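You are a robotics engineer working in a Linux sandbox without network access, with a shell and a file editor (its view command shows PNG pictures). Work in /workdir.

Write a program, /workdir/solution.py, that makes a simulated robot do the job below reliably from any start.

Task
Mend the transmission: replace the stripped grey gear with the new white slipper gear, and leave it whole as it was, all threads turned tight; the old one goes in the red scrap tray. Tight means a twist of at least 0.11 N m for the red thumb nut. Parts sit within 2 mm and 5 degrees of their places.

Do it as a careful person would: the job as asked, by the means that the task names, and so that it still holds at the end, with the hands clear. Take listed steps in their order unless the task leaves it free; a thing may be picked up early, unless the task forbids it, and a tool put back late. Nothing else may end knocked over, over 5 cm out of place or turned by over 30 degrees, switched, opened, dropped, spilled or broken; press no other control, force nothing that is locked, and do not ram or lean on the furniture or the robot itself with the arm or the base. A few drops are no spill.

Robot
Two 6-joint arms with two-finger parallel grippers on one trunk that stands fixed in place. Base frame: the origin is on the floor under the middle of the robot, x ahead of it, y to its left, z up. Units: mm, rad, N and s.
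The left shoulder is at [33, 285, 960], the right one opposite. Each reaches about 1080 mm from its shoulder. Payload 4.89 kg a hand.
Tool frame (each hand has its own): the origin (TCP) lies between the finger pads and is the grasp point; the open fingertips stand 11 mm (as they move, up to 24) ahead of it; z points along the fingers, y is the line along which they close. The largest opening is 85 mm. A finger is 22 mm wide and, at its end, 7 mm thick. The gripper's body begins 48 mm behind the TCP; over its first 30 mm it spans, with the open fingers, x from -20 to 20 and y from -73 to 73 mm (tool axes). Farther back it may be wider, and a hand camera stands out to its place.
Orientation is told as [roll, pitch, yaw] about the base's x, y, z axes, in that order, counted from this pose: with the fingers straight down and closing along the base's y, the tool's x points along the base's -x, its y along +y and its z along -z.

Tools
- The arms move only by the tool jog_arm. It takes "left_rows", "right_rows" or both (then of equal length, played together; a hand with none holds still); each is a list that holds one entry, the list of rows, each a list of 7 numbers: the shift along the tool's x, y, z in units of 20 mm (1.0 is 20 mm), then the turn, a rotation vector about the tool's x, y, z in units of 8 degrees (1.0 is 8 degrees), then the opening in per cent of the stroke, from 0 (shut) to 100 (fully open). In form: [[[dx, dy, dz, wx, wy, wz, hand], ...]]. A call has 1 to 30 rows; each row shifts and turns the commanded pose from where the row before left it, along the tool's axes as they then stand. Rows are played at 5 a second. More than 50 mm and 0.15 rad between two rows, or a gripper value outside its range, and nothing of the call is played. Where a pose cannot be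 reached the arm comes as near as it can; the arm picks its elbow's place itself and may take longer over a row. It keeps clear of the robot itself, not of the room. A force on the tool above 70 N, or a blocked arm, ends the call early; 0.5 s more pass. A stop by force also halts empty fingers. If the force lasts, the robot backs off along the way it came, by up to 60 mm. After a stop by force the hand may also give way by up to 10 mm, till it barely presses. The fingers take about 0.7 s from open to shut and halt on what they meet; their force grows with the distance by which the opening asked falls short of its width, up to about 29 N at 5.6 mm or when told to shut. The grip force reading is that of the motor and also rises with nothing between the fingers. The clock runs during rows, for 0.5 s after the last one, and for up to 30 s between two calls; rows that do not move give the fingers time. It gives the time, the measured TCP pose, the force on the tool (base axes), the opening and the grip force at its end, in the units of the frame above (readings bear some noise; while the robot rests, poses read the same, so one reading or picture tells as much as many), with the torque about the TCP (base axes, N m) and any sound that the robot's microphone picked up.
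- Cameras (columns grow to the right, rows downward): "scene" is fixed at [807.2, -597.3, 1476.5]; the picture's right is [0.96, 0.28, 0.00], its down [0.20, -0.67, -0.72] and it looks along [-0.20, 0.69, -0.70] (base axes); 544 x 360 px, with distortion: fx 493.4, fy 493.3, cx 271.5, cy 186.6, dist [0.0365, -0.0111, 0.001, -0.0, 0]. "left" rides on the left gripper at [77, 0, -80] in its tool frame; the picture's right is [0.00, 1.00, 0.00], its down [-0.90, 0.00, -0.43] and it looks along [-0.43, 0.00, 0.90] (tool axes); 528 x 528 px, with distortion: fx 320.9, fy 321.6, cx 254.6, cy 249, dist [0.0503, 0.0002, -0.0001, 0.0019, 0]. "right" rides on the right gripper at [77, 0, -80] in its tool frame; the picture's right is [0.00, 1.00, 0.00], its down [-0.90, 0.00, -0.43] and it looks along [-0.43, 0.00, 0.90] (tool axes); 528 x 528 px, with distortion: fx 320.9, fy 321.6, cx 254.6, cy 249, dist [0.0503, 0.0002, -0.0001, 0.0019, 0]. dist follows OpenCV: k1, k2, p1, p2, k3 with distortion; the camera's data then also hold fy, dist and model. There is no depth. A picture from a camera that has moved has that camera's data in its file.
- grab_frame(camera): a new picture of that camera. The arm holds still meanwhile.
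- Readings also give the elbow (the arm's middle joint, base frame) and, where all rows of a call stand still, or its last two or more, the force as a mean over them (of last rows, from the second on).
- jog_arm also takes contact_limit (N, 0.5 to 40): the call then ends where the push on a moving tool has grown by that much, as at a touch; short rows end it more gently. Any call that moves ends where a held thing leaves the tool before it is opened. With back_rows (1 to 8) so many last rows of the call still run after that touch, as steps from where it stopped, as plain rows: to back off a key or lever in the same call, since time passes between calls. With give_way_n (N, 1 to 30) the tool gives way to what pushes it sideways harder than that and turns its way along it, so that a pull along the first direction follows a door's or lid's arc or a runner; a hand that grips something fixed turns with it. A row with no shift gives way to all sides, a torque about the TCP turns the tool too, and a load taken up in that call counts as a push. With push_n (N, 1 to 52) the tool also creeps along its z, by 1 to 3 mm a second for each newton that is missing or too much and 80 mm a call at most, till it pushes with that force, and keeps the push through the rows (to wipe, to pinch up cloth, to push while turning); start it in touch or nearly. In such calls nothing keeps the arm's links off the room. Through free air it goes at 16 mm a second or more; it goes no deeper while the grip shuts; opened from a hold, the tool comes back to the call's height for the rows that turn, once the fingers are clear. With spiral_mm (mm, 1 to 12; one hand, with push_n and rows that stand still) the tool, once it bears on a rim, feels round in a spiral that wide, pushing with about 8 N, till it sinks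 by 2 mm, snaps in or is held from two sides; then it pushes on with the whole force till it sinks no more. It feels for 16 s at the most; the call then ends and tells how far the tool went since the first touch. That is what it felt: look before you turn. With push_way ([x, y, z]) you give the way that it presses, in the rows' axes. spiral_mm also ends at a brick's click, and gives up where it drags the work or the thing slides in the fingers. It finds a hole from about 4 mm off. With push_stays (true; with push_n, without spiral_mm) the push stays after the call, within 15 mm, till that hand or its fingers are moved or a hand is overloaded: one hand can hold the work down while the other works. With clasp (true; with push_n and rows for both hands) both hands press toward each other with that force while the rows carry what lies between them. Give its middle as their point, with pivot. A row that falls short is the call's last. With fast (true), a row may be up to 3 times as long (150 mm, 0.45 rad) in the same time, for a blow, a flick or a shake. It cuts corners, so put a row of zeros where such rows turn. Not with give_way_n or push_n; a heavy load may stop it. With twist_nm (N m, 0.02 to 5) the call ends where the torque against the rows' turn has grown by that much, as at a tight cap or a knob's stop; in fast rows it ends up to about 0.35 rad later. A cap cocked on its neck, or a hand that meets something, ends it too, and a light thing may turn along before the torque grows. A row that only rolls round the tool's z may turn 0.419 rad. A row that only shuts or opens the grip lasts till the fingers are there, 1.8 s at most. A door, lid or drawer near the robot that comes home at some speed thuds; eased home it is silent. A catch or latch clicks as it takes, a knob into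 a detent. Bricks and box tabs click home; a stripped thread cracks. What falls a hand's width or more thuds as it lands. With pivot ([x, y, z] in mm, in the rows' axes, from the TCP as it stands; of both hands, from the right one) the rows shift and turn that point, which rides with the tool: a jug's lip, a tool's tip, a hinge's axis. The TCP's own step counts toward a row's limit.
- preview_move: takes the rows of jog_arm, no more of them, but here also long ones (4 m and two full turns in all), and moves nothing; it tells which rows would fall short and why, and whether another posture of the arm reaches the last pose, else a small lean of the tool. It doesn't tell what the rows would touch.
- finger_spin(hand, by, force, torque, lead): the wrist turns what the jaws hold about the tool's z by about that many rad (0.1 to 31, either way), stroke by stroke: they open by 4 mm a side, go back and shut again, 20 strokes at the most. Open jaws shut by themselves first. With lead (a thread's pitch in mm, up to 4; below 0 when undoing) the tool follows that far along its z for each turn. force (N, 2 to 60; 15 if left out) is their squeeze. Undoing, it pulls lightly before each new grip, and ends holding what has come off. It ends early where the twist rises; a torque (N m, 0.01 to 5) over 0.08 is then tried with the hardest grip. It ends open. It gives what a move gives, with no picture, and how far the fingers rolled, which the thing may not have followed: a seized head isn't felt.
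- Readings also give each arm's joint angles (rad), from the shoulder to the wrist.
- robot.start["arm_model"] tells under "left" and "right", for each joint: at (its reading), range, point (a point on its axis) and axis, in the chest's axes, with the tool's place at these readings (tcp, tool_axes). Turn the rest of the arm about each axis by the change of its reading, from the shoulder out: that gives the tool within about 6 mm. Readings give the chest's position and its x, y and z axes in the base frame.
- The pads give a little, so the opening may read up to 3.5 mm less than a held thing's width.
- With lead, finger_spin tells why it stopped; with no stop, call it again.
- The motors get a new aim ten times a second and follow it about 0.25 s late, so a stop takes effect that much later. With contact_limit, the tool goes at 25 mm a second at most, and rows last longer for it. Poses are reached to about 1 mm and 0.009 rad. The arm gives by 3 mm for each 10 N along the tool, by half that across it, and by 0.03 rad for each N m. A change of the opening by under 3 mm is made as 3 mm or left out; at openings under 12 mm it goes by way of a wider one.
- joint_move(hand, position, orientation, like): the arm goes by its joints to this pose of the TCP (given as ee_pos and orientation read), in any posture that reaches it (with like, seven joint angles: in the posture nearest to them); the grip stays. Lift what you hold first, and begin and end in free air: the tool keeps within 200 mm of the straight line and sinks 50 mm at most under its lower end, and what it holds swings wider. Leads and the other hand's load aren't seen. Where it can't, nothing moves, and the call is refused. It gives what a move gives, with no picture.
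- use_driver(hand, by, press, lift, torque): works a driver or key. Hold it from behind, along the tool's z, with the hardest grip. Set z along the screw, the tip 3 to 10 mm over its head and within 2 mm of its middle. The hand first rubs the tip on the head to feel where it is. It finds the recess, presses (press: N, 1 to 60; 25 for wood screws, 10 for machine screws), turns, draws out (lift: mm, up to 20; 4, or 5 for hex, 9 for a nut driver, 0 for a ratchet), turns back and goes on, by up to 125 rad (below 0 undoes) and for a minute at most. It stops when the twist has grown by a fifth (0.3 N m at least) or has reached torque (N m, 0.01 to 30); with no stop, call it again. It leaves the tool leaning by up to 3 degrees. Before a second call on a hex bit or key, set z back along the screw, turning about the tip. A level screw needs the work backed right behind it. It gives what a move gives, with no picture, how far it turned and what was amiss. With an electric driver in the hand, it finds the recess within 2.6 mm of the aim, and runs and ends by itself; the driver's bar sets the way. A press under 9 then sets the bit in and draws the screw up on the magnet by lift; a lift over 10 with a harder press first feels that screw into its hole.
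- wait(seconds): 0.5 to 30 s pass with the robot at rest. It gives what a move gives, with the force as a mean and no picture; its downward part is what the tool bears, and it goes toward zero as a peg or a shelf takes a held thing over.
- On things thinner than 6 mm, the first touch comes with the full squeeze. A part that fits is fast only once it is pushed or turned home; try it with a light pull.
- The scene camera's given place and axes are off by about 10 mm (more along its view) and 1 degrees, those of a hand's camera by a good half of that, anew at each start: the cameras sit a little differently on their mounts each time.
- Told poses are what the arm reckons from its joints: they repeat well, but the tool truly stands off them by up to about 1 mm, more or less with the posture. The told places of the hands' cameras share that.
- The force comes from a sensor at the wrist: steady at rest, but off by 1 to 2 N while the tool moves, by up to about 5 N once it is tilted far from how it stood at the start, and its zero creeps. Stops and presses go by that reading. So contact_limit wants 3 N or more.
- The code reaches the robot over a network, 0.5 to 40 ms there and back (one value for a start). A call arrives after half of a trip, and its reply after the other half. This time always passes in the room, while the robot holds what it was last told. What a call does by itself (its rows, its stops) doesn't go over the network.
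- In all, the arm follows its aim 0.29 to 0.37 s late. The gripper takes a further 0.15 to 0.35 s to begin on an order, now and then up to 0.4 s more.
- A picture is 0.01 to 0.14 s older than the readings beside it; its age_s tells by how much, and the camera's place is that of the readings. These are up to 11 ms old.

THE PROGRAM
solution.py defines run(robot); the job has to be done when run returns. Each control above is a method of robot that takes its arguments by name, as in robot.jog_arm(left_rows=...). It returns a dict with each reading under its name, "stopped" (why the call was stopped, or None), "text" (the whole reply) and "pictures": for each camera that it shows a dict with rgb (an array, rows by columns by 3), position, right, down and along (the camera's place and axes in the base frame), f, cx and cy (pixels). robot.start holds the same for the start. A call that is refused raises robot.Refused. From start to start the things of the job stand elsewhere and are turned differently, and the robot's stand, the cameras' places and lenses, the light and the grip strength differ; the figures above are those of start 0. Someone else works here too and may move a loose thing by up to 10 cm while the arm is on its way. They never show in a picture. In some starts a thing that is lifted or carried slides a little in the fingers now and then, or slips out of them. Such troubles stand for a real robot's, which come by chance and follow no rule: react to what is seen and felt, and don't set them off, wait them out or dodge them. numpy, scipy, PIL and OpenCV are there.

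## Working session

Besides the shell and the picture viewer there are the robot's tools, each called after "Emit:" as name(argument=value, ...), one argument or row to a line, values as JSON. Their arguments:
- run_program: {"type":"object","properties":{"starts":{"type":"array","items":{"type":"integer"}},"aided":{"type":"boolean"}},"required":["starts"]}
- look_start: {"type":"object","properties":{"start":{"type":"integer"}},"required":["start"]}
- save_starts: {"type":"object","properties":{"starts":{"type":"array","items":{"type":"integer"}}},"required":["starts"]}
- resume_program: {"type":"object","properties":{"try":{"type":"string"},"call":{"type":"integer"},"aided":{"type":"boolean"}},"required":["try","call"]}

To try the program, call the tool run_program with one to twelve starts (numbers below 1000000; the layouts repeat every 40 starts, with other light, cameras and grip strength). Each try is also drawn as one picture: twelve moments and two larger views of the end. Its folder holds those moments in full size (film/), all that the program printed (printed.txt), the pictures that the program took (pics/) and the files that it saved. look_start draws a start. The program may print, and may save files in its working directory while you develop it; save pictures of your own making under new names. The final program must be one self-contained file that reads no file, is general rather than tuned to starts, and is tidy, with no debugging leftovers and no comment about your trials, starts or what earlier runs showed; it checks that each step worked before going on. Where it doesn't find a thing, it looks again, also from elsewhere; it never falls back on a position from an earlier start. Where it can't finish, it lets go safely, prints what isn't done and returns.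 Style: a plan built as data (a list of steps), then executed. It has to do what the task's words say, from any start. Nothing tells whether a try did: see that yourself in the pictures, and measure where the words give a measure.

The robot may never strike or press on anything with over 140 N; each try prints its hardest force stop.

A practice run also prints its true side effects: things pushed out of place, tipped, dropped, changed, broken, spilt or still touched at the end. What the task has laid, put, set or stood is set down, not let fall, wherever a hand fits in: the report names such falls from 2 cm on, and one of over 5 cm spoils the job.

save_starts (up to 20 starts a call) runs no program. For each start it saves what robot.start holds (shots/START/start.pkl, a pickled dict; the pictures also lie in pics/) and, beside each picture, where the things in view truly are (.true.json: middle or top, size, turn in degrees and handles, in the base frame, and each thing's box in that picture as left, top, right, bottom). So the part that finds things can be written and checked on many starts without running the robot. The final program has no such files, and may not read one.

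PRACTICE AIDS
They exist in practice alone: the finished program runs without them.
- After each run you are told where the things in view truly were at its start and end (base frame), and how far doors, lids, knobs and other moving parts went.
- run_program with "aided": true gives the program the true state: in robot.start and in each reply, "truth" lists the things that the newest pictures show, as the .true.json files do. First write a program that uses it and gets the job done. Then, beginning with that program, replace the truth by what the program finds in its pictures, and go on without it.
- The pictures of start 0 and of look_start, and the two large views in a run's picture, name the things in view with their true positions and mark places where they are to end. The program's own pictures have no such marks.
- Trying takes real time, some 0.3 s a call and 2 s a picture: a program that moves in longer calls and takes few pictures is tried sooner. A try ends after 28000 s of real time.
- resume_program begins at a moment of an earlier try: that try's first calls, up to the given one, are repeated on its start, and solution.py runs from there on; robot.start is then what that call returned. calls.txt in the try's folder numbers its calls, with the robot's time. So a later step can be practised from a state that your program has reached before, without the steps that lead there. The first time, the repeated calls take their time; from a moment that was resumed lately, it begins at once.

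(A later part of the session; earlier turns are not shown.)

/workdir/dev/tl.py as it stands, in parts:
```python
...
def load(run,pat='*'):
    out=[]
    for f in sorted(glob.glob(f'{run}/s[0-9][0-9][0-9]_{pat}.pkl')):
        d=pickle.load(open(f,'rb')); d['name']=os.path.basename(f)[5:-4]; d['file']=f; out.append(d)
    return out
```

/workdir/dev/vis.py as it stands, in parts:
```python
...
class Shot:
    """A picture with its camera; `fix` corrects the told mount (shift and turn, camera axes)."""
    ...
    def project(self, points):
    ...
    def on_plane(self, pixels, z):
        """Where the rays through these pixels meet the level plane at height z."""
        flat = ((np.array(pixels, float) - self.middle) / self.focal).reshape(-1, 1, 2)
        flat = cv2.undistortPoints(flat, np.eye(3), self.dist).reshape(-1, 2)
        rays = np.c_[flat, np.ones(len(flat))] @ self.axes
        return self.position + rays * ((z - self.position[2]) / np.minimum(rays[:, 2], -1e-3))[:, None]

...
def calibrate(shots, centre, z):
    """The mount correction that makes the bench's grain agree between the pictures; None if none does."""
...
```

```bash
cd /workdir; cat dev/e10.py
```

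```text
PARTS=dict(cover=('clear gear cover',39,51,32.5,34),nut=('red thumb nut',74,11,20.5,1.5),spring=('green slipper spring',62,12,13.7,1.5),
 plate=('silver pressure plate',52,10,16,4.8),old=('stripped grey gear',44,8,54,1),new=('white slipper gear',44,8,54,1))
T=750.
def run(robot):
    try: go(robot)
    except Exception as e:
        import traceback; log(traceback.format_exc())
def go(robot):
    t0=time.time(); TR={}; N=[0]
    def upd(d):
        for t in d.get('truth',[]):
            if 'centre' in t: TR[t['name']]=t
            elif 'top' in t and t['name'] not in TR: TR[t['name']]=dict(t,centre=t['top'])
    upd(robot.start)
    def snap(a,name,part=None,cam=None):
        d=robot.grab_frame(camera=cam or a.side); upd(d); pic=d['pictures'][cam or a.side]; N[0]+=1
        pickle.dump(dict(pic=pic,p=a.position,R=a.axes,gap=a.gap,truth=dict(TR),seen=[t['name'] for t in d.get('truth',[])],side=a.side),open(f's{N[0]:03d}_{name}.pkl','wb'))
        if part:
            t=TR[PARTS[part][0]]; log('    ',N[0],name,t['centre'],t.get('yaw'),'tilt',t.get('tilt'),'in tool',a.axes.T@(np.array(t['centre'])-a.position))
    def where(k): return np.array(TR[PARTS[k][0]]['centre'],float)
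    A={s:Arm(robot,s) for s in('left','right')}
    c=where('old')[:2]; by=np.radians(TR[PARTS['old'][0]]['yaw']); U=np.array([np.cos(by),np.sin(by)]); V=np.array([-U[1],U[0]])
    main=max(A.values(),key=lambda a:a.margin([*c,900])); cur=[None]; done=set()
    def use(a):
        if cur[0] is a: return a
        for o in A.values():
            if o is not a: o.run(dict(z=max(o.aim[2],930)),dict(to=[450,np.sign(o.base[1])*450,1080],yaw=0))
        cur[0]=a
        hi=a.within([*c,970]); a.run(dict(to=hi,gap=85,rest=1))
        if a.side not in done:
            done.add(a.side); snap(a,'cal0')
            for i,leg in enumerate([dict(yaw=-1.57),dict(yaw=1.57),dict(to=a.within([*c,885])),dict(yaw=-1.57),dict(yaw=0)]):
                a.run(dict(leg,rest=1)); snap(a,f'cal{i+1}')
        return a
    def tcpz(k,bottom): return bottom+PARTS[k][4]+tip_length(PARTS[k][3])
    def obstacles(skip=None):
        o=[(c,62)]+[(where(k)[:2],dict(cover=32,new=27,old=27,plate=14,nut=11,spring=7)[k]) for k in PARTS if k!=skip]
        return o+[(np.array(TR['red scrap tray']['centre'][:2]),66)]
    def spot(a,k):
        best=None
        for u in range(-200,260,10):
            for v in range(-140,200,10):
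                if u>50 and v>60: continue
                p=c+u*U+v*V
                if a.margin([*p,880])<25: continue
                cl=min(np.linalg.norm(p-q)-r for q,r in obstacles(k))
                s=min(cl,70 if k=='cover' else 50)*10-np.linalg.norm(p-c)
                if best is None or s>best[0]: best=(s,p)
        return best[1]
    def lift(a,k):
        a.run(dict(dz=6,step=2),dict(z=tcpz(k,T+92),step=12,rest=1)); a.log('lift '+k); snap(a,'held_'+k,k); assert a.gap>8 and a.squeeze>10,'lost'
    def setdown(a,k,p,floor=T,yaw=None):
        z=tcpz(k,floor); a.run(dict(to=p,yaw=a.yaw if yaw is None else yaw),dict(z=z+(25 if k=='old' else 12),step=30,rest=1)); a.log('carry'); snap(a,'carried_'+k,k)
        a.run(dict(z=z-4,step=2.5),contact_limit=3); a.log('down %.1f'%(a.position[2]-z))
        a.run(dict(gap=PARTS[k][3]+(8 if k=='old' else 14)),dict(dz=35,step=15),dict(gap=85,rest=1)); snap(a,'parked_'+k,k); a.run(dict(z=880))
    def over(a,k,yaw=0):
        z=tcpz(k,T+PARTS[k][1]); a.run(dict(z=max(a.aim[2],880)),dict(to=c,yaw=yaw,gap=85),dict(z=872 if k=='cover' else 858,rest=1)); snap(a,'on_'+k,k)
        a.run(dict(gap=PARTS[k][3]+14)); a.settle(c); a.run(dict(z=z,step=5),contact_limit=5); a.log('at '+k); return z
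    def pick(a,k):
        for i in range(3):
            p=where(k)[:2]; z=tcpz(k,T)
            ys=np.arange(-1.4,1.5,0.2); w=PARTS[k][3]/2+20
            sc=[min(min(np.linalg.norm(p+s*w*np.array([-np.sin(y),np.cos(y)])-q)-r for q,r in obstacles(k) for s in(-1,1)),30)-abs(y) for y in ys]; yaw=ys[np.argmax(sc)]
            a.run(dict(z=max(a.aim[2],880)),dict(to=a.within([*p,880],2),yaw=yaw,gap=85,rest=1)); snap(a,'far_'+k,k)
            if np.linalg.norm(where(k)[:2]-p)>3: log('MOVED'); continue
            a.run(dict(to=p,z=z+25,rest=1)); snap(a,'near_'+k,k)
            if np.linalg.norm(where(k)[:2]-p)>3: log('MOVED'); continue
            break
        a.run(dict(gap=PARTS[k][3]+14)); a.settle(p); a.run(dict(z=z,step=5),contact_limit=5); a.run(dict(gap=0)); a.log('grip '+k); snap(a,'grip_'+k,k)
        lift(a,k)
    def above(a,k,yaw):
        a.run(dict(to=c,yaw=yaw,rest=1)); a.log('above'); snap(a,'above_'+k,k); a.settle(c); return tcpz(k,T+PARTS[k][1])
    def fit(a,k):
        z=above(a,k,0); a.run(dict(z=z-3,step=3),contact_limit=7); a.log('fit %.1f'%(a.position[2]-z))
        if a.position[2]-z>2:
            a.read(robot.jog_arm(**{a.side+'_rows':[[[0]*7]*2]},push_n=8,spiral_mm=4)); a.said=a.reply['text'].split('chest axes')[-1][50:]; a.resync(); a.log('spiral %.1f'%(a.position[2]-z))
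            a.run(dict(z=z-3,step=3),contact_limit=7); a.log('fit %.1f'%(a.position[2]-z))
        snap(a,'seated_'+k,k); a.run(dict(gap=PARTS[k][3]+12),dict(z=860,step=20),dict(gap=85,rest=1)); snap(a,'fitted_'+k,k)
    a=use(main)
    over(a,'cover'); a.run(dict(gap=0)); lift(a,'cover'); setdown(a,'cover',spot(a,'cover'))
    z=over(a,'nut'); mid=a.yaw-a.wrist_sign*a.wrist; lo,hi=mid-2.85,mid+2.85; f0=a.force[2]
    for i in range(10):
        a.run(dict(z=z),dict(gap=31),dict(yaw=lo),dict(gap=0)); z+=0.9
        a.run(dict(yaw=mid),dict(z=z),dict(yaw=hi),dict(dz=2.5,rest=2)); a.log('undo')
        if a.force[2]-f0>-2: break
    lift(a,'nut'); a.run(dict(yaw=0)); setdown(a,'nut',spot(a,'nut'))
    for k in('spring','plate'):
        over(a,k); a.run(dict(gap=0)); a.log('grip'); lift(a,k); setdown(a,k,spot(a,k))
    def best(p,z): return main if main.margin([*p,z])>10 else max(A.values(),key=lambda a:min(a.margin([*p,z]),a.margin([*c,880])))
    tr=TR['red scrap tray']; a=use(best(tr['centre'][:2],870)); over(a,'old'); a.run(dict(gap=0)); lift(a,'old')
    tr=TR['red scrap tray']; y=(np.radians(tr['yaw'])+np.pi)%np.pi-np.pi/2; setdown(a,'old',tr['centre'][:2],T+4+(tr['centre'][2]>762)*3,y)
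    a=use(best(where('new')[:2],870)); a.run(dict(to=[*c,880],yaw=0,gap=85),dict(z=858,rest=1)); snap(a,'bare'); pick(a,'new'); fit(a,'new')
    a=use(main)
    for k in('plate','spring'): pick(a,k); fit(a,k)
    pick(a,'nut'); z=above(a,'nut',0); a.run(dict(yaw=hi)); a.settle(c); a.run(dict(z=z,step=2),contact_limit=7); a.log('nut on %.1f'%(a.position[2]-z))
    if a.position[2]-z>7.3:
        a.read(robot.jog_arm(**{a.side+'_rows':[[[0]*7]*2]},push_n=8,spiral_mm=4)); a.said=a.reply['text'].split('chest axes')[-1][50:]; a.resync(); a.log('spiral %.1f'%(a.position[2]-z))
    z=a.position[2]; a.run(dict(z=z-2),dict(yaw=mid),dict(dz=-.9),dict(yaw=lo),dict(z=z+2,rest=2)); a.log('start'); snap(a,'started_nut','nut'); z-=.9
    for i in range(10):
        a.run(dict(z=z),dict(gap=31),dict(yaw=hi),dict(gap=0)); z-=0.9
        ok=a.run(dict(yaw=mid),dict(z=z),dict(yaw=lo),twist_nm=0.08); a.log('do up')
        if not ok: break
    snap(a,'snug_nut','nut'); a.run(dict(gap=31),dict(to=c,yaw=a.yaw),dict(yaw=hi,rest=2)); t=a.twist; a.run(dict(gap=0,rest=2)); tw=[a.twist-t]
    for i in range(20):
        a.run(dict(yaw=a.yaw-0.12,rest=2)); tw.append(a.twist-t)
        if 'heard' in a.said: a.log('sound')
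        if i==9: snap(a,'mid_nut','nut')
    log('twist',t,np.array(tw)); snap(a,'tight_nut','nut'); a.run(dict(gap=35),dict(z=865,step=15),dict(yaw=0),dict(gap=85,rest=1)); snap(a,'fitted_nut','nut')
    pick(a,'cover'); z=above(a,'cover',0); a.run(dict(z=z-3,step=4),contact_limit=5); a.log('cover %.1f'%(a.position[2]-z)); snap(a,'seated_cover','cover')
    a.run(dict(dz=-22,step=2),contact_limit=30); a.log('snap %.1f'%(a.position[2]-z)); a.run(dict(gap=50),dict(z=885,step=15),dict(gap=85,rest=1)); snap(a,'fitted_cover','cover'); a.run(dict(to=a.within([*c,960])))
    log('END',time.time()-t0)
```

```bash
cd /workdir; cat dev/vis.py; cat dev/tl.py; cat dev/t2.py; cat dev/mont.py
```

```text
import cv2
import numpy as np
from scipy.optimize import least_squares
from scipy.spatial.transform import Rotation


class Shot:
    """A picture with its camera; `fix` corrects the told mount (shift and turn, camera axes)."""

    def __init__(self, picture, fix=np.zeros(6)):
        self.rgb = np.ascontiguousarray(picture["rgb"], np.uint8)
        self.told_position = np.array(picture["position"], float)
        self.told_axes = Rotation.from_matrix([picture["right"], picture["down"], picture["along"]]).as_matrix()
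        self.focal = np.array([picture["f"], picture.get("fy", picture["f"])], float)
        self.middle = np.array([picture["cx"], picture["cy"]], float)
        self.dist = np.array(picture.get("dist", np.zeros(5)), float)
        self.correct(fix)

    def correct(self, fix):
        self.position = self.told_position + self.told_axes.T @ fix[:3]
        self.axes = Rotation.from_rotvec(fix[3:]).as_matrix() @ self.told_axes

    def project(self, points):
        q = (points - self.position) @ self.axes.T
        depth = np.maximum(q[..., 2], 1.0)
        x, y = np.clip(q[..., 0] / depth, -2, 2), np.clip(q[..., 1] / depth, -2, 2)
        k1, k2, p1, p2, k3 = self.dist
        r = x * x + y * y
        scale = 1 + r * (k1 + r * (k2 + r * k3))
        bent = np.stack([x * scale + 2 * p1 * x * y + p2 * (r + 2 * x * x),
                         y * scale + 2 * p2 * x * y + p1 * (r + 2 * y * y)], -1)
        return bent * self.focal + self.middle

    def on_plane(self, pixels, z):
        """Where the rays through these pixels meet the level plane at height z."""
        flat = ((np.array(pixels, float) - self.middle) / self.focal).reshape(-1, 1, 2)
        flat = cv2.undistortPoints(flat, np.eye(3), self.dist).reshape(-1, 2)
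        rays = np.c_[flat, np.ones(len(flat))] @ self.axes
        return self.position + rays * ((z - self.position[2]) / np.minimum(rays[:, 2], -1e-3))[:, None]

    def sample(self, image, points):
        """The image's values at a two-dimensional array of points in the room (0 outside the picture)."""
        pixels = self.project(points).astype(np.float32)
        return cv2.remap(image, pixels[..., 0], pixels[..., 1], cv2.INTER_LINEAR)

    def colours(self):
        smooth = cv2.GaussianBlur(self.rgb.astype(np.float32), (0, 0), 0.7)
        return smooth[..., 0], smooth[..., 1], smooth[..., 2]

    def wood(self):
        r, g, b = self.colours()
        return (r > 1.02 * g) & (r < 1.65 * g) & (g > 1.06 * b) & (g < 1.9 * b) & (r > 45)


def level_grid(centre, half, cell, z):
    steps = np.arange(-half, half + cell / 2, cell)
    x, y = np.meshgrid(centre[0] + steps, centre[1] + steps, indexing="ij")
    return np.dstack([x, y, np.full(x.shape, float(z))])


def grain_matches(shots, centre, z, search):
    """Pairs of pixels that show the same bit of the bench's grain in two pictures."""
    cell, size = 0.8, 16
    grid = level_grid(centre, 200, cell, z)
    grain, usable = [], []
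    for shot in shots:
        flat = shot.sample(np.log(sum(shot.colours()) + 20), grid)
        grain.append(cv2.GaussianBlur(flat, (0, 0), 0.8) - cv2.GaussianBlur(flat, (0, 0), 5))
        near = np.linalg.norm(grid[..., :2] - shot.position[:2], axis=-1) < 1.3 * (shot.position[2] - z)
        wood = shot.sample(shot.wood().astype(np.float32), grid) * near
        usable.append(cv2.blur(wood, (2 * size + 12,) * 2) > 0.97)
    span = size + search
    matches = []
    for a in range(len(shots)):
        for b in range(a):
            pairs = []
            for i in range(span, len(grid) - span - 1, 24):
                for j in range(span, len(grid) - span - 1, 24):
                    if not (usable[a][i, j] and usable[b][i, j]):
                        continue
                    score = cv2.matchTemplate(grain[b][i - span:i + span + 1, j - span:j + span + 1],
                                              grain[a][i - size:i + size + 1, j - size:j + size + 1],
                                              cv2.TM_CCOEFF_NORMED)
                    peak, best = summit(score)
                    if best > 0.5:
                        pairs.append([grid[i, j], grid[i, j] + [*((peak - search) * cell), 0]])
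            if pairs:
                pairs = np.array(pairs)
                matches.append((a, b, shots[a].project(pairs[:, 0]), shots[b].project(pairs[:, 1])))
    return matches


def summit(score):
    """The place of a map's highest value, to a fraction of a cell, and that value (-1 if on the border)."""
    i, j = np.unravel_index(np.argmax(score), score.shape)
    if not (0 < i < score.shape[0] - 1 and 0 < j < score.shape[1] - 1):
        return np.array([i, j], float), -1.0
    around = score[i - 1:i + 2, j - 1:j + 2].astype(float)
    slope = np.array([around[2, 1] - around[0, 1], around[1, 2] - around[1, 0]]) / 2
    cross = (around[2, 2] + around[0, 0] - around[0, 2] - around[2, 0]) / 4
    curve = np.array([[around[2, 1] + around[0, 1] - 2 * around[1, 1] - 1e-9, cross],
                      [cross, around[1, 2] + around[1, 0] - 2 * around[1, 1] - 1e-9]])
    return np.array([i, j]) - np.clip(np.linalg.pinv(curve) @ slope, -1, 1), float(score[i, j])


def calibrate(shots, centre, z):
    """The mount correction that makes the bench's grain agree between the pictures; None if none does."""
    fix = np.zeros(6)
    for search, tolerance in ((36, 1.0), (5, 0.2), (3, 0.15)):
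        matches = grain_matches(shots, centre, z, search)
        if sum(len(m[2]) for m in matches) < 40:
            return None

        def misfit(trial):
            for shot in shots:
                shot.correct(trial)
            return np.concatenate([(shots[a].on_plane(p, z) - shots[b].on_plane(q, z))[:, :2].ravel()
                                   for a, b, p, q in matches])

        fix = least_squares(misfit, fix, loss="cauchy", f_scale=tolerance, x_scale=[1] * 3 + [0.004] * 3).x
        rest = np.median(np.abs(misfit(fix)))
    calibrate.info=(sum(len(m[2]) for m in matches),rest)
    return fix if rest < 0.4 else None
import pickle,glob,os,numpy as np,time
np.set_printoptions(precision=2,suppress=True,linewidth=200)
def load(run,pat='*'):
    out=[]
    for f in sorted(glob.glob(f'{run}/s[0-9][0-9][0-9]_{pat}.pkl')):
        d=pickle.load(open(f,'rb')); d['name']=os.path.basename(f)[5:-4]; d['file']=f; out.append(d)
    return out
from vis import *; from tl import *
FIX={}
for run in sorted(glob.glob('../runs/013*')):
    D=load(run,'cal*')
    for side in('left','right'):
        S=[Shot(d['pic']) for d in D if d['side']==side]
        if not S: continue
        c=D[0]['truth']['stripped grey gear']['centre'][:2]; t=time.time()
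        f=calibrate(S,c,750); print(run,side,f[:3],f[3:]*1000,calibrate.info,round(time.time()-t,1)); FIX[os.path.basename(run),side]=f
        for sub in([0,1,2],[3,4,5],[1,2,3,4],[0,3,4,5]):
            g=calibrate([Shot(d['pic']) for i,d in enumerate([d for d in D if d['side']==side]) if i in sub],c,750)
            if g is None: print('   none'); continue
            d=[d for d in D if d['side']==side][5]; a,b=Shot(d['pic'],f),Shot(d['pic'],g); P=d['p']-[0,0,20]
            print('    ',sub,'error at the fingers',b.on_plane([a.project(P)],P[2])[0,:2]-P[:2],calibrate.info[0],end='')
        print()
pickle.dump(FIX,open('fix.pkl','wb'))
import sys,cv2,numpy as np
# mont.py out cols scale crop(x0,y0,x1,y1|-) files
out,cols,sc,crop=sys.argv[1],int(sys.argv[2]),float(sys.argv[3]),sys.argv[4]
ims=[]
for f in sys.argv[5:]:
    im=cv2.imread(f)
    if crop!='-':
        x0,y0,x1,y1=map(int,crop.split(',')); im=im[y0:y1,x0:x1]
    im=cv2.resize(im,None,fx=sc,fy=sc,interpolation=cv2.INTER_CUBIC if sc>1 else cv2.INTER_AREA)
    if ims and im.shape!=ims[0].shape: im=cv2.resize(im,ims[0].shape[1::-1])
    p=f.split('/'); cv2.putText(im,(p[-2][:14]+'/' if len(p)>1 else '')+p[-1][:-4],(4,14),0,0.45,(0,255,255),1); ims.append(im)
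while len(ims)%cols: ims.append(np.zeros_like(ims[0]))
cv2.imwrite(out,np.vstack([np.hstack(ims[i:i+cols]) for i in range(0,len(ims),cols)]))
```

View /workdir/start0/pics/000_scene.png

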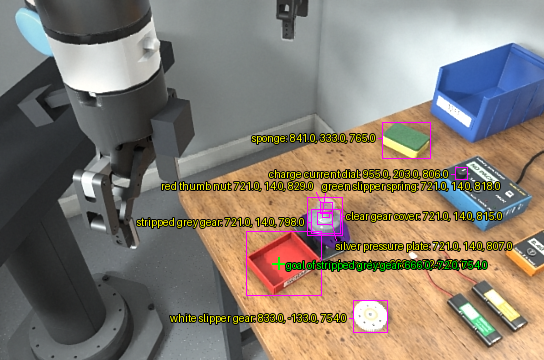

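```bash
cd /workdir; ls runs; ls runs/013_start1 | head -100; cat runs/013_start1/log.txt | head -80; grep -c snap runs/013*/log.txt; grep "snap" runs/013*/log.txt
```

```text
003_start4
004_start4
005_start4
006_start4
007_start4
008_start4
009_start4
010_start4
011_start4
012_start6
012_start8
013_start1
013_start13
013_start18
013_start2
013_start20
013_start5
calls.txt
film
film.png
log.txt
pics
printed.txt
s001_cal0.pkl
s002_cal1.pkl
s003_cal2.pkl
s004_cal3.pkl
s005_cal4.pkl
s006_cal5.pkl
s007_on_cover.pkl
s008_held_cover.pkl
s009_carried_cover.pkl
s010_parked_cover.pkl
s011_on_nut.pkl
s012_held_nut.pkl
s013_carried_nut.pkl
s014_parked_nut.pkl
s015_on_spring.pkl
s016_held_spring.pkl
s017_carried_spring.pkl
s018_parked_spring.pkl
s019_on_plate.pkl
s020_held_plate.pkl
s021_carried_plate.pkl
s022_parked_plate.pkl
s023_on_old.pkl
s024_held_old.pkl
s025_carried_old.pkl
s026_parked_old.pkl
s027_cal0.pkl
s028_cal1.pkl
s029_cal2.pkl
s030_cal3.pkl
s031_cal4.pkl
s032_cal5.pkl
s033_bare.pkl
s034_far_new.pkl
s035_near_new.pkl
s036_grip_new.pkl
s037_held_new.pkl
s038_above_new.pkl
s039_seated_new.pkl
s040_fitted_new.pkl
s041_far_plate.pkl
s042_near_plate.pkl
s043_grip_plate.pkl
s044_held_plate.pkl
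s045_above_plate.pkl
s046_seated_plate.pkl
s047_fitted_plate.pkl
s048_far_spring.pkl
s049_near_spring.pkl
s050_grip_spring.pkl
s051_held_spring.pkl
s052_above_spring.pkl
s053_seated_spring.pkl
s054_fitted_spring.pkl
s055_far_nut.pkl
s056_near_nut.pkl
s057_grip_nut.pkl
s058_held_nut.pkl
s059_above_nut.pkl
s060_started_nut.pkl
s061_snug_nut.pkl
s062_mid_nut.pkl
s063_tight_nut.pkl
s064_fitted_nut.pkl
s065_far_cover.pkl
s066_near_cover.pkl
s067_grip_cover.pkl
s068_held_cover.pkl
s069_above_cover.pkl
s070_seated_cover.pkl
s071_fitted_cover.pkl
solution.py
     7 on_cover [792.0, 85.0, 815.0] -45.0 tilt 0 in tool [-1.08  0.7  57.1 ]
[22.6] l at cover p=[791.6  85.4 846.3] yaw=0.00 gap=46.3 gf=0.1 f=[-0.1 -0.2  0.5] tw=0.02 
[27.1] l lift cover p=[792.2  85.6 899.5] yaw=0.00 gap=32.3 gf=34.6 f=[ 0.3 -0.1 -0.9] tw=-0.01 heard: pop
     8 held_cover [792.0, 85.0, 868.0] -45.0 tilt 0 in tool [ 0.26 -0.6  31.5 ]
[29.2] l carry p=[678.4  14.2 819.3] yaw=0.00 gap=32.3 gf=34.9 f=[0.  0.  0.3] tw=0.01 
     9 carried_cover [679.0, 14.0, 788.0] -45.0 tilt 0 in tool [-0.54 -0.2  31.3 ]
[31.4] l down 0.1 p=[678.7  14.4 807.3] yaw=0.00 gap=32.3 gf=34.7 f=[ 0.  -0.1  0.9] tw=0.02 stopped in row 7 (left hand): TOUCH
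     10 parked_cover [679.0, 14.0, 775.0] -45.0 tilt 0 in tool [-0.33 -0.23 67.1 ]
     11 on_nut [792.0, 85.0, 829.0] -45.0 tilt 0 in tool [-0.44 -0.07 29.4 ]
[43.0] l at nut p=[792.   83.9 850.1] yaw=0.00 gap=34.4 gf=0.0 f=[-0.3 -0.4  0.3] tw=-0.01 
[51.1] l undo p=[792.   85.2 850.6] yaw=2.59 gap=20.4 gf=35.2 f=[ 2.4  2.9 -4.5] tw=0.0 
[60.7] l undo p=[791.8  85.6 851.7] yaw=2.59 gap=20.4 gf=35.0 f=[-0.6  4.5 -3.9] tw=-0.03 
[70.7] l undo p=[791.9  85.3 852.7] yaw=2.59 gap=20.9 gf=34.8 f=[-0.9  3.8 -3.6] tw=0.0 
[80.5] l undo p=[791.7  85.5 853.4] yaw=2.59 gap=20.9 gf=34.7 f=[-0.6  2.9 -3.7] tw=0.0 
[90.3] l undo p=[792.2  85.3 854.2] yaw=2.59 gap=20.9 gf=35.1 f=[ 2.6  2.5 -4.1] tw=0.0 
[99.9] l undo p=[791.7  85.6 855.4] yaw=2.59 gap=20.9 gf=34.8 f=[-0.7  2.9 -2.7] tw=0.01 
[109.5] l undo p=[791.7  84.1 858.4] yaw=2.59 gap=20.9 gf=34.7 f=[ 0.4  0.2 -0.8] tw=0.02 
[111.2] l lift nut p=[791.7  84.2 868.1] yaw=2.59 gap=20.9 gf=34.6 f=[ 0.1 -0.1 -0.9] tw=0.0 
     12 held_nut [791.0, 84.0, 848.0] 86.0 tilt 0 in tool [-0.45  0.5  20.1 ]
[115.4] l carry p=[791.6 198.  787.2] yaw=0.00 gap=20.9 gf=34.6 f=[0.1 0.  0.2] tw=0.03 
     13 carried_nut [791.0, 198.0, 767.0] -63.0 tilt 0 in tool [ 0.6 -0.  20.2]
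[117.5] l down 0.5 p=[791.6 198.  776. ] yaw=0.00 gap=20.9 gf=35.1 f=[ 0.3 -0.3  1.2] tw=0.01 stopped in row 7 (left hand): TOUCH
     14 parked_nut [792.0, 198.0, 755.0] -63.0 tilt 0 in tool [-0.09  0.21 55.9 ]
     15 on_spring [792.0, 85.0, 818.0] -45.0 tilt 0 in tool [-0.92  0.28 39.9 ]
[129.9] l at spring p=[792.1  84.6 837.7] yaw=0.00 gap=27.6 gf=0.1 f=[ 0.3 -0.2 -0.1] tw=0.02 
[131.2] l grip p=[792.   84.8 837.7] yaw=0.00 gap=13.6 gf=34.8 f=[0.5 0.6 0. ] tw=0.01 
[133.1] l lift spring p=[792.3  84.8 867.6] yaw=0.00 gap=13.6 gf=34.6 f=[ 0.5  0.2 -0.9] tw=-0.01 
     16 held_spring [792.0, 85.0, 848.0] -46.0 tilt 1 in tool [ 0.34  0.24 19.6 ]
[135.3] l carry p=[791.4 -28.  787.5] yaw=0.00 gap=13.6 gf=35.1 f=[0.4 0.  0.3] tw=0.03 
     17 carried_spring [791.0, -28.0, 768.0] -46.0 tilt 1 in tool [ 0.48  0.04 19.5 ]
[137.3] l down -0.1 p=[791.5 -28.  775.6] yaw=0.00 gap=13.6 gf=34.8 f=[ 0.3 -0.3  1. ] tw=0.02 stopped in row 7 (left hand): TOUCH
     18 parked_spring [791.0, -28.0, 756.0] -46.0 tilt 0 in tool [ 0.41  0.21 54.5 ]
     19 on_plate [792.0, 85.0, 807.0] -45.0 tilt 0 in tool [-0.2  0.4 50.8]
[149.0] l at plate p=[792.   85.5 831.3] yaw=0.00 gap=29.5 gf=0.1 f=[ 0.1 -0.3  0. ] tw=0.01 
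[150.5] l grip p=[792.1  85.5 831.2] yaw=0.00 gap=16.0 gf=34.7 f=[ 0.3 -0.3  0.1] tw=0.01 
[152.6] l lift plate p=[791.9  85.5 871.1] yaw=0.00 gap=16.0 gf=34.6 f=[ 0.5 -0.4 -0.9] tw=0.0 
     20 held_plate [792.0, 85.0, 847.0] -45.0 tilt 0 in tool [-0.05 -0.45 24.1 ]
[154.8] l carry p=[727.9 177.2 791. ] yaw=0.00 gap=16.0 gf=34.9 f=[ 0.3 -0.3  0. ] tw=0.03 
     21 carried_plate [728.0, 177.0, 767.0] -45.0 tilt 0 in tool [-0.   -0.15 24.  ]
[156.9] l down -0.0 p=[727.9 177.1 778.9] yaw=0.00 gap=16.0 gf=35.0 f=[ 0.5 -0.1  0.5] tw=0.03 stopped in row 7 (left hand): TOUCH
     22 parked_plate [728.0, 177.0, 755.0] -45.0 tilt 0 in tool [ 0.04 -0.2  58.9 ]
     23 on_old [792.0, 85.0, 798.0] -45.0 tilt 0 in tool [-0.66  0.   60.6 ]
[170.1] l at old p=[792.2  84.2 815.3] yaw=0.00 gap=68.5 gf=0.0 f=[ 0.4 -0.3  0.1] tw=0.02 
[174.4] l lift old p=[792.1  84.9 863. ] yaw=0.00 gap=51.9 gf=34.8 f=[ 0.6 -0.2 -0.8] tw=0.0 
     24 held_old [792.0, 85.0, 846.0] -45.0 tilt 1 in tool [ 0.15  0.1  17.  ]
[176.9] l carry p=[887.4 113.8 803.2] yaw=-0.72 gap=51.9 gf=34.1 f=[ 0.4 -0.3 -0.1] tw=0.02 
     25 carried_old [887.0, 114.0, 786.0] -86.0 tilt 1 in tool [ 0.43 -0.11 17.2 ]
[179.8] l down 1.6 p=[887.5 113.9 779.5] yaw=-0.72 gap=51.9 gf=35.1 f=[0.2 0.  1.1] tw=0.01 stopped in row 12 (left hand): TOUCH
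     26 parked_old [887.0, 114.0, 761.0] -86.0 tilt 3 in tool [ 0.35  0.2  53.5 ]
     34 far_new [867.0, -147.0, 754.0] -29.0 tilt 0 in tool [  0.88  -0.4  125.9 ]
     35 near_new [867.0, -147.0, 754.0] -29.0 tilt 0 in tool [ 0.72 -0.4  41.2 ]
[214.7] r grip new p=[ 866.8 -146.5  771. ] yaw=-0.00 gap=54.0 gf=34.4 f=[ 0.3 -0.1  2.5] tw=0.01 
     36 grip_new [867.0, -146.0, 754.0] -29.0 tilt 0 in tool [-0.15  0.5  17.  ]
[217.9] r lift new p=[ 867.  -146.7  862.4] yaw=-0.00 gap=54.0 gf=34.6 f=[ 0.3 -0.4 -0.4] tw=0.0 
     37 held_new [867.0, -147.0, 846.0] -29.0 tilt 0 in tool [ 0.05 -0.3  16.4 ]
[220.0] r above p=[791.9  86.2 862.8] yaw=0.00 gap=54.0 gf=35.1 f=[ 0.5 -0.4 -0.2] tw=0.01 
     38 above_new [792.0, 86.0, 846.0] -29.0 tilt 0 in tool [-0.05 -0.2  16.8 ]
[226.9] r fit 0.3 p=[792.1  84.9 815.2] yaw=0.00 gap=54.0 gf=34.7 f=[ 1.  -0.5  1.3] tw=0.02 stopped in row 17 (right hand): TOUCH
     39 seated_new [792.0, 85.0, 798.0] -29.0 tilt 0 in tool [ 0.15  0.1  17.2 ]
     40 fitted_new [792.0, 85.0, 798.0] -29.0 tilt 0 in tool [ 0.21  0.   61.2 ]
     41 far_plate [728.0, 177.0, 755.0] -45.0 tilt 0 in tool [  0.16   0.64 125.3 ]
     42 near_plate [728.0, 177.0, 755.0] -45.0 tilt 0 in tool [ 0.33  0.46 49.2 ]
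[248.4] l grip plate p=[728.4 177.  779.4] yaw=-0.20 gap=15.5 gf=35.0 f=[ 0.3 -0.5  0.3] tw=0.01 
     43 grip_plate [728.0, 177.0, 755.0] -44.0 tilt 0 in tool [ 0.39  0.02 24.4 ]
[251.5] l lift plate p=[728.3 177.  872.1] yaw=-0.20 gap=15.5 gf=34.9 f=[ 0.4 -0.5 -0.7] tw=0.0 
     44 held_plate [727.0, 177.0, 848.0] -44.0 tilt 0 in tool [ 1.27 -0.16 24.1 ]
[253.2] l above p=[792.6  85.  872. ] yaw=0.00 gap=15.5 gf=34.6 f=[-0.1  0.  -0.6] tw=0.01 
     45 above_plate [792.0, 85.0, 848.0] -33.0 tilt 1 in tool [ 0.72  0.12 24.  ]
[260.2] l fit 0.3 p=[792.2  85.  831.2] yaw=0.00 gap=14.8 gf=35.1 f=[0.2 0.  5.6] tw=0.02 
     46 seated_plate [792.0, 85.0, 807.0] -20.0 tilt 0 in tool [ 0.32  0.12 24.2 ]
     47 fitted_plate [792.0, 85.0, 807.0] -21.0 tilt 0 in tool [-0.3   0.12 53.9 ]
     48 far_spring [791.0, -28.0, 756.0] -46.0 tilt 0 in tool [ -0.14  -0.05 124.4 ]
     49 near_spring [791.0, -28.0, 756.0] -46.0 tilt 0 in tool [ 0.8   0.61 45.2 ]
[275.2] l grip spring p=[791.4 -28.5 776.5] yaw=0.60 gap=13.6 gf=35.1 f=[0.5 0.1 0. ] tw=0.01 
     50 grip_spring [791.0, -29.0, 756.0] -45.0 tilt 0 in tool [ 0.61 -0.1  20.5 ]
[278.3] l lift spring p=[791.  -28.4 869.2] yaw=0.60 gap=13.6 gf=34.2 f=[ 0.3 -0.2 -0.6] tw=0.01 
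     51 held_spring [791.0, -29.0, 849.0] -45.0 tilt 0 in tool [ 0.34 -0.41 20.2 ]
[280.3] l above p=[792.7  84.7 868.9] yaw=0.00 gap=13.6 gf=34.7 f=[ 0.5 -0.3 -0.4] tw=0.01 
     52 above_spring [792.0, 85.0, 848.0] -80.0 tilt 0 in tool [ 0.78  0.26 20.9 ]
[286.5] l fit 0.9 p=[791.6  85.1 838.6] yaw=0.00 gap=13.6 gf=34.7 f=[-0.8  0.3  4.8] tw=0.02 
runs/013_start1/log.txt:1
runs/013_start13/log.txt:1
runs/013_start18/log.txt:1
runs/013_start2/log.txt:1
runs/013_start20/log.txt:1
runs/013_start5/log.txt:1
runs/013_start1/log.txt:[428.0] l snap -1.9 p=[792.5  85.3 844.3] yaw=0.00 gap=32.8 gf=35.0 f=[ 1.9 -0.5 -3. ] tw=-0.07 heard: snap stopped in row 11 (left hand): TOUCH
runs/013_start13/log.txt:[396.6] l snap -0.1 p=[721.6  84.7 846.1] yaw=0.00 gap=32.3 gf=32.6 f=[-1.1  1.1  2.5] tw=0.03 heard: snap stopped in row 10 (left hand): TOUCH
runs/013_start18/log.txt:[390.9] l snap -2.3 p=[686.1  49.1 843.9] yaw=0.00 gap=32.3 gf=36.8 f=[ 0.2  0.2 -1.9] tw=0.01 heard: snap stopped in row 10 (left hand): TOUCH
runs/013_start2/log.txt:[399.8] l snap 0.0 p=[650.6  14.6 846.2] yaw=0.00 gap=32.5 gf=39.1 f=[-0.6  0.7  1.3] tw=-0.01 heard: snap stopped in row 9 (left hand): TOUCH
runs/013_start20/log.txt:[424.0] l snap -6.2 p=[820.9   0.1 840. ] yaw=0.00 gap=33.6 gf=36.5 f=[-6.7  3.6 27.1] tw=0.08 heard: snap
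runs/013_start5/log.txt:[394.8] r snap 0.3 p=[686.1 -20.3 846.5] yaw=0.00 gap=32.3 gf=36.1 f=[-0.5 -0.4  3.6] tw=0.01 heard: snap stopped in row 10 (right hand): TOUCH
```

```bash
cd /workdir/dev; cat > pm.py <<'E'
import sys,cv2,numpy as np,pickle,glob
def sheet(ims,cols,out,sc=1.0,labels=None):
    r=[]
    for i,im in enumerate(ims):
        im=np.ascontiguousarray(im)
        if im.ndim==2: im=np.dstack([im]*3)
        im=im.astype(np.uint8)
        if sc!=1: im=cv2.resize(im,None,fx=sc,fy=sc,interpolation=cv2.INTER_CUBIC if sc>1 else cv2.INTER_AREA)
        if r and im.shape!=r[0].shape: im=cv2.resize(im,r[0].shape[1::-1])
        if labels: cv2.putText(im,labels[i],(3,13),0,0.42,(255,255,0),1)
        r.append(im)
    while len(r)%cols: r.append(np.zeros_like(r[0]))
    cv2.imwrite(out,np.vstack([np.hstack(r[i:i+cols]) for i in range(0,len(r),cols)])[...,::-1])
if __name__=='__main__':
    out,cols,sc,crop=sys.argv[1],int(sys.argv[2]),float(sys.argv[3]),sys.argv[4]
    ims=[];lab=[]
    for f in sys.argv[5:]:
        im=pickle.load(open(f,'rb'))['pic']['rgb']
        if crop!='-': x0,y0,x1,y1=map(int,crop.split(',')); im=im[y0:y1,x0:x1]
        ims.append(im); p=f.split('/'); lab.append(p[-2].split('start')[-1]+' '+p[-1][1:-4])
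    sheet(ims,cols,out,sc,lab)
E
R=../runs/013_start1; python3 pm.py /tmp/a.png 4 0.7 - $R/*cal0* $R/s004* $R/*on_cover* $R/*held_cover* $R/*parked_cover* $R/*on_nut* $R/*on_spring* $R/*on_plate* $R/*on_old* $R/*bare* 
```

```text
(no output)
```

View /tmp/a.png

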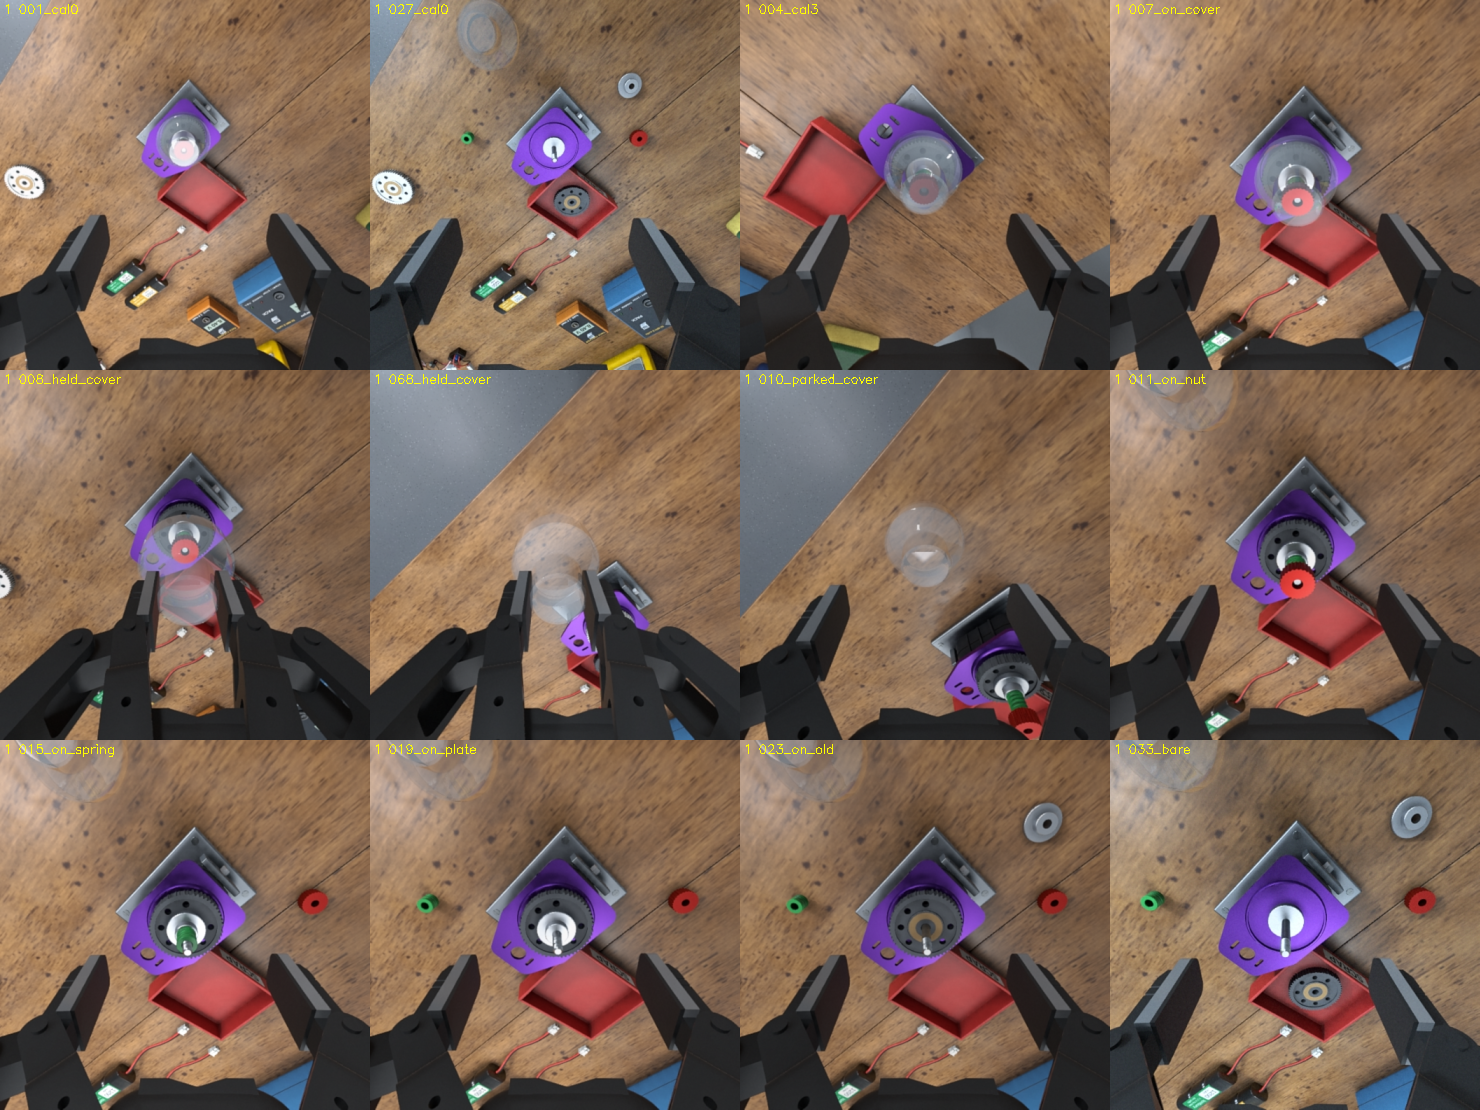

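```bash
cd /workdir/dev; cat > t2.py <<'E'
from vis import *; from tl import *
FIX={}
for run in sorted(glob.glob('../runs/013*')):
    A=load(run)
    for side in('left','right'):
        D=[d for d in A if d['side']==side and d['name'].startswith('cal')]
        if not D: continue
        X=[d for d in A if d['side']==side and d['name'].startswith(('far_','parked_nut','parked_old'))][:3]
        S=[Shot(d['pic']) for d in D+X]
        c=D[0]['truth']['stripped grey gear']['centre'][:2]; t=time.time()
        f=calibrate(S,c,750); print(run,side,f[:3],f[3:]*1000,calibrate.info,round(time.time()-t,1)); FIX[os.path.basename(run),side]=f
        for sub in([0,1,2,6],[3,4,5,6],[1,2,3,4,6],[0,3,4,6],[1,3,6]):
            g=calibrate([Shot(d['pic']) for i,d in enumerate(D+X) if i in sub],c,750)
            if g is None: print('   none'); continue
            d=D[5]; a,b=Shot(d['pic'],f),Shot(d['pic'],g); P=d['p']-[0,0,20]
            print('    ',sub,b.on_plane([a.project(P)],P[2])[0,:2]-P[:2],end='')
        print()
pickle.dump(FIX,open('fix.pkl','wb'))
E
python3 t2.py
```

```text
../runs/013_start1 left [-4.33  2.96 -6.45] [ -3.92   3.03 -12.18] (2012, np.float64(0.1473575224052155)) 3.4
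     [0, 1, 2, 6] [-0.14  0.21]     [3, 4, 5, 6] [-0.18  0.13]     [1, 2, 3, 4, 6] [-0.28 -0.15]     [0, 3, 4, 6] [0.04 0.24]     [1, 3, 6] [-0.15  0.11]
../runs/013_start1 right [1.6  0.69 2.04] [ 6.94 -0.73 -2.73] (891, np.float64(0.1400135351634617)) 1.9
     [0, 1, 2, 6] [-0.49 -0.11]     [3, 4, 5, 6] [-0.05  0.12]     [1, 2, 3, 4, 6] [-0.29  0.08]     [0, 3, 4, 6] [-0.28 -0.13]     [1, 3, 6] [0.09 0.14]
../runs/013_start13 left [ -2.24  -0.39 -10.74] [-8.98 -1.33 11.58] (2186, np.float64(0.1053458302733361)) 3.3
     [0, 1, 2, 6] [-0.12  0.03]     [3, 4, 5, 6] [-0.07 -0.02]     [1, 2, 3, 4, 6] [-0.05 -0.07]     [0, 3, 4, 6] [-0.07  0.03]     [1, 3, 6] [-0.08 -0.04]
../runs/013_start18 left [-6.03  2.88 11.02] [3.93 1.58 9.31] (1866, np.float64(0.15066581072988683)) 2.9
     [0, 1, 2, 6] [-0.07 -0.28]     [3, 4, 5, 6] [-0.04 -0.23]     [1, 2, 3, 4, 6] [-0.13  0.11]     [0, 3, 4, 6] [-0.05 -0.13]     [1, 3, 6] [ 0.04 -0.16]
../runs/013_start18 right [4.27 3.65 4.07] [  5.79 -10.67   5.45] (791, np.float64(0.11108783958587765)) 1.6
     [0, 1, 2, 6] [-0.37  0.08]     [3, 4, 5, 6] [ 0.07 -0.15]     [1, 2, 3, 4, 6] [-0.17  0.04]     [0, 3, 4, 6] [0.18 0.14]     [1, 3, 6] [-0.18  0.29]
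../runs/013_start2 left [-2.51  9.46 -8.7 ] [ 3.19 -3.5   5.14] (1724, np.float64(0.17830400438765537)) 3.0
     [0, 1, 2, 6] [-0.09  0.08]     [3, 4, 5, 6] [ 0.18 -0.2 ]     [1, 2, 3, 4, 6] [-0.09 -0.27]     [0, 3, 4, 6] [-0.4  -0.27]     [1, 3, 6] [ 0.08 -0.11]
../runs/013_start20 left [-0.67  1.38 -2.71] [-4.5  -6.91  2.31] (2443, np.float64(0.12136171909554605)) 3.2
     [0, 1, 2, 6] [0.17 0.08]     [3, 4, 5, 6] [ 0.08 -0.05]     [1, 2, 3, 4, 6] [ 0.09 -0.02]     [0, 3, 4, 6] [ 0.03 -0.14]     [1, 3, 6] [0.06 0.31]
../runs/013_start20 right [6.43 3.09 1.94] [  2.6   17.02 -42.52] (698, np.float64(0.10238798801628946)) 1.5
   none
   none
     [1, 2, 3, 4, 6] [-0.06  0.04]     [0, 3, 4, 6] [ 0.67 -0.  ]   none

../runs/013_start5 right [1.57 0.9  2.  ] [2.16 2.06 9.11] (2221, np.float64(0.12794811369263925)) 3.0
     [0, 1, 2, 6] [-0.19  0.22]     [3, 4, 5, 6] [0.14 0.04]     [1, 2, 3, 4, 6] [0.01 0.02]     [0, 3, 4, 6] [ 0.06 -0.08]     [1, 3, 6] [-0.25  0.29]
```

```bash
cd /workdir/dev; F=""; for s in 1 2 5 13 18 20; do R=../runs/013_start$s; F="$F $(ls $R/*near_new*|tail -1) $(ls $R/*near_plate*|tail -1) $(ls $R/*near_spring*|tail -1) $(ls $R/*near_nut*|tail -1) $(ls $R/*near_cover*|tail -1) $(ls $R/*parked_cover*|tail -1)"; done; python3 pm.py /tmp/a.png 6 1.25 155,160,355,360 $F
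```

```text
(no output)
```

View /tmp/a.png

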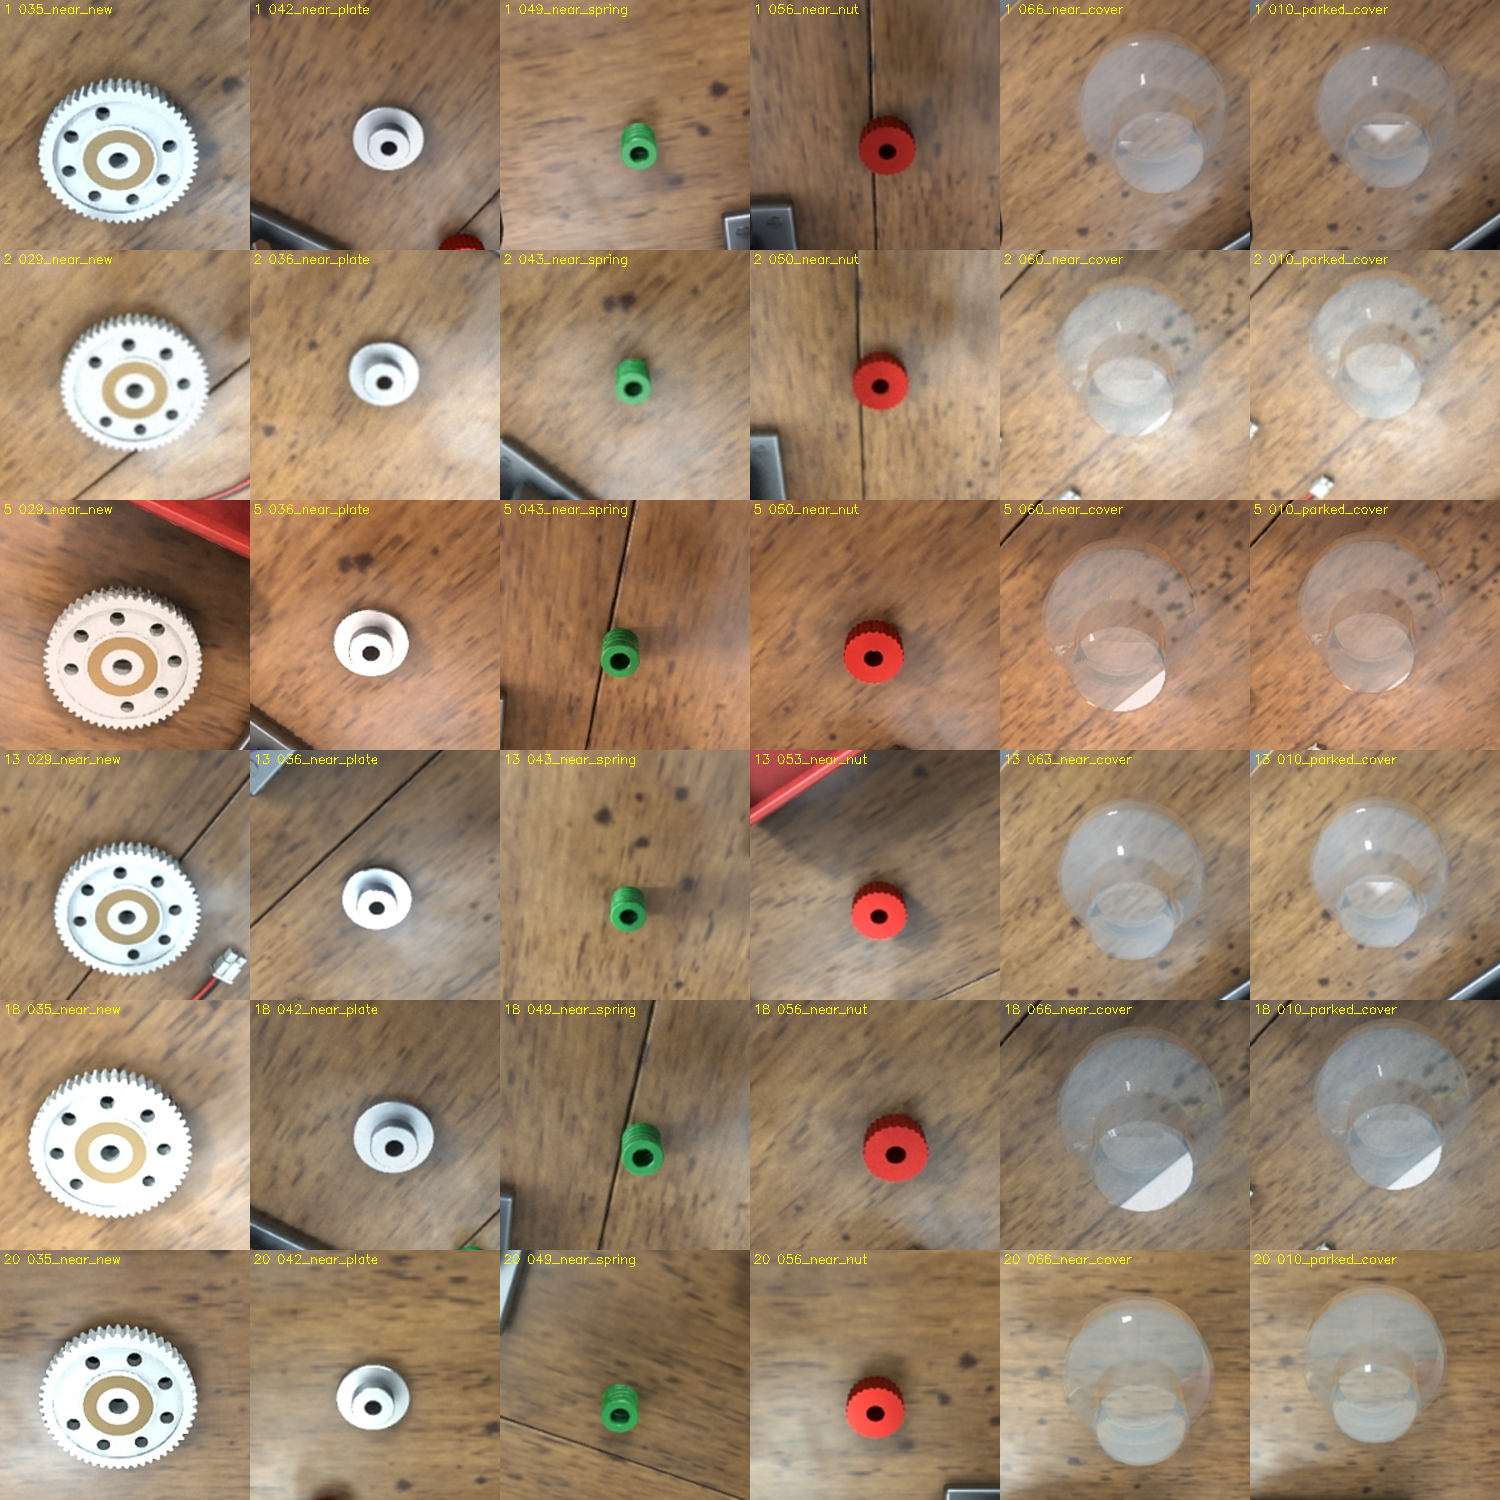

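```bash
cd /workdir/dev; F=""; for s in 1 2 5 13 18 20; do R=../runs/013_start$s; F="$F $(ls $R/*on_cover*|tail -1) $(ls $R/*on_nut*|tail -1) $(ls $R/*on_old*|tail -1) $(ls $R/*bare*|tail -1) $(ls $R/*fitted_spring*|tail -1) $(ls $R/*fitted_cover*|tail -1)"; done; python3 pm.py /tmp/a.png 6 1.25 155,150,355,350 $F; F=""; for s in 1 2 5 13 18 20; do R=../runs/013_start$s; F="$F $(ls $R/*above_new*|tail -1) $(ls $R/*above_plate*|tail -1) $(ls $R/*above_spring*|tail -1) $(ls $R/*above_nut*|tail -1) $(ls $R/*above_cover*|tail -1) $(ls $R/*held_cover*|tail -1)"; done; python3 pm.py /tmp/b.png 6 1.25 155,190,355,390 $F
```

```text
(no output)
```

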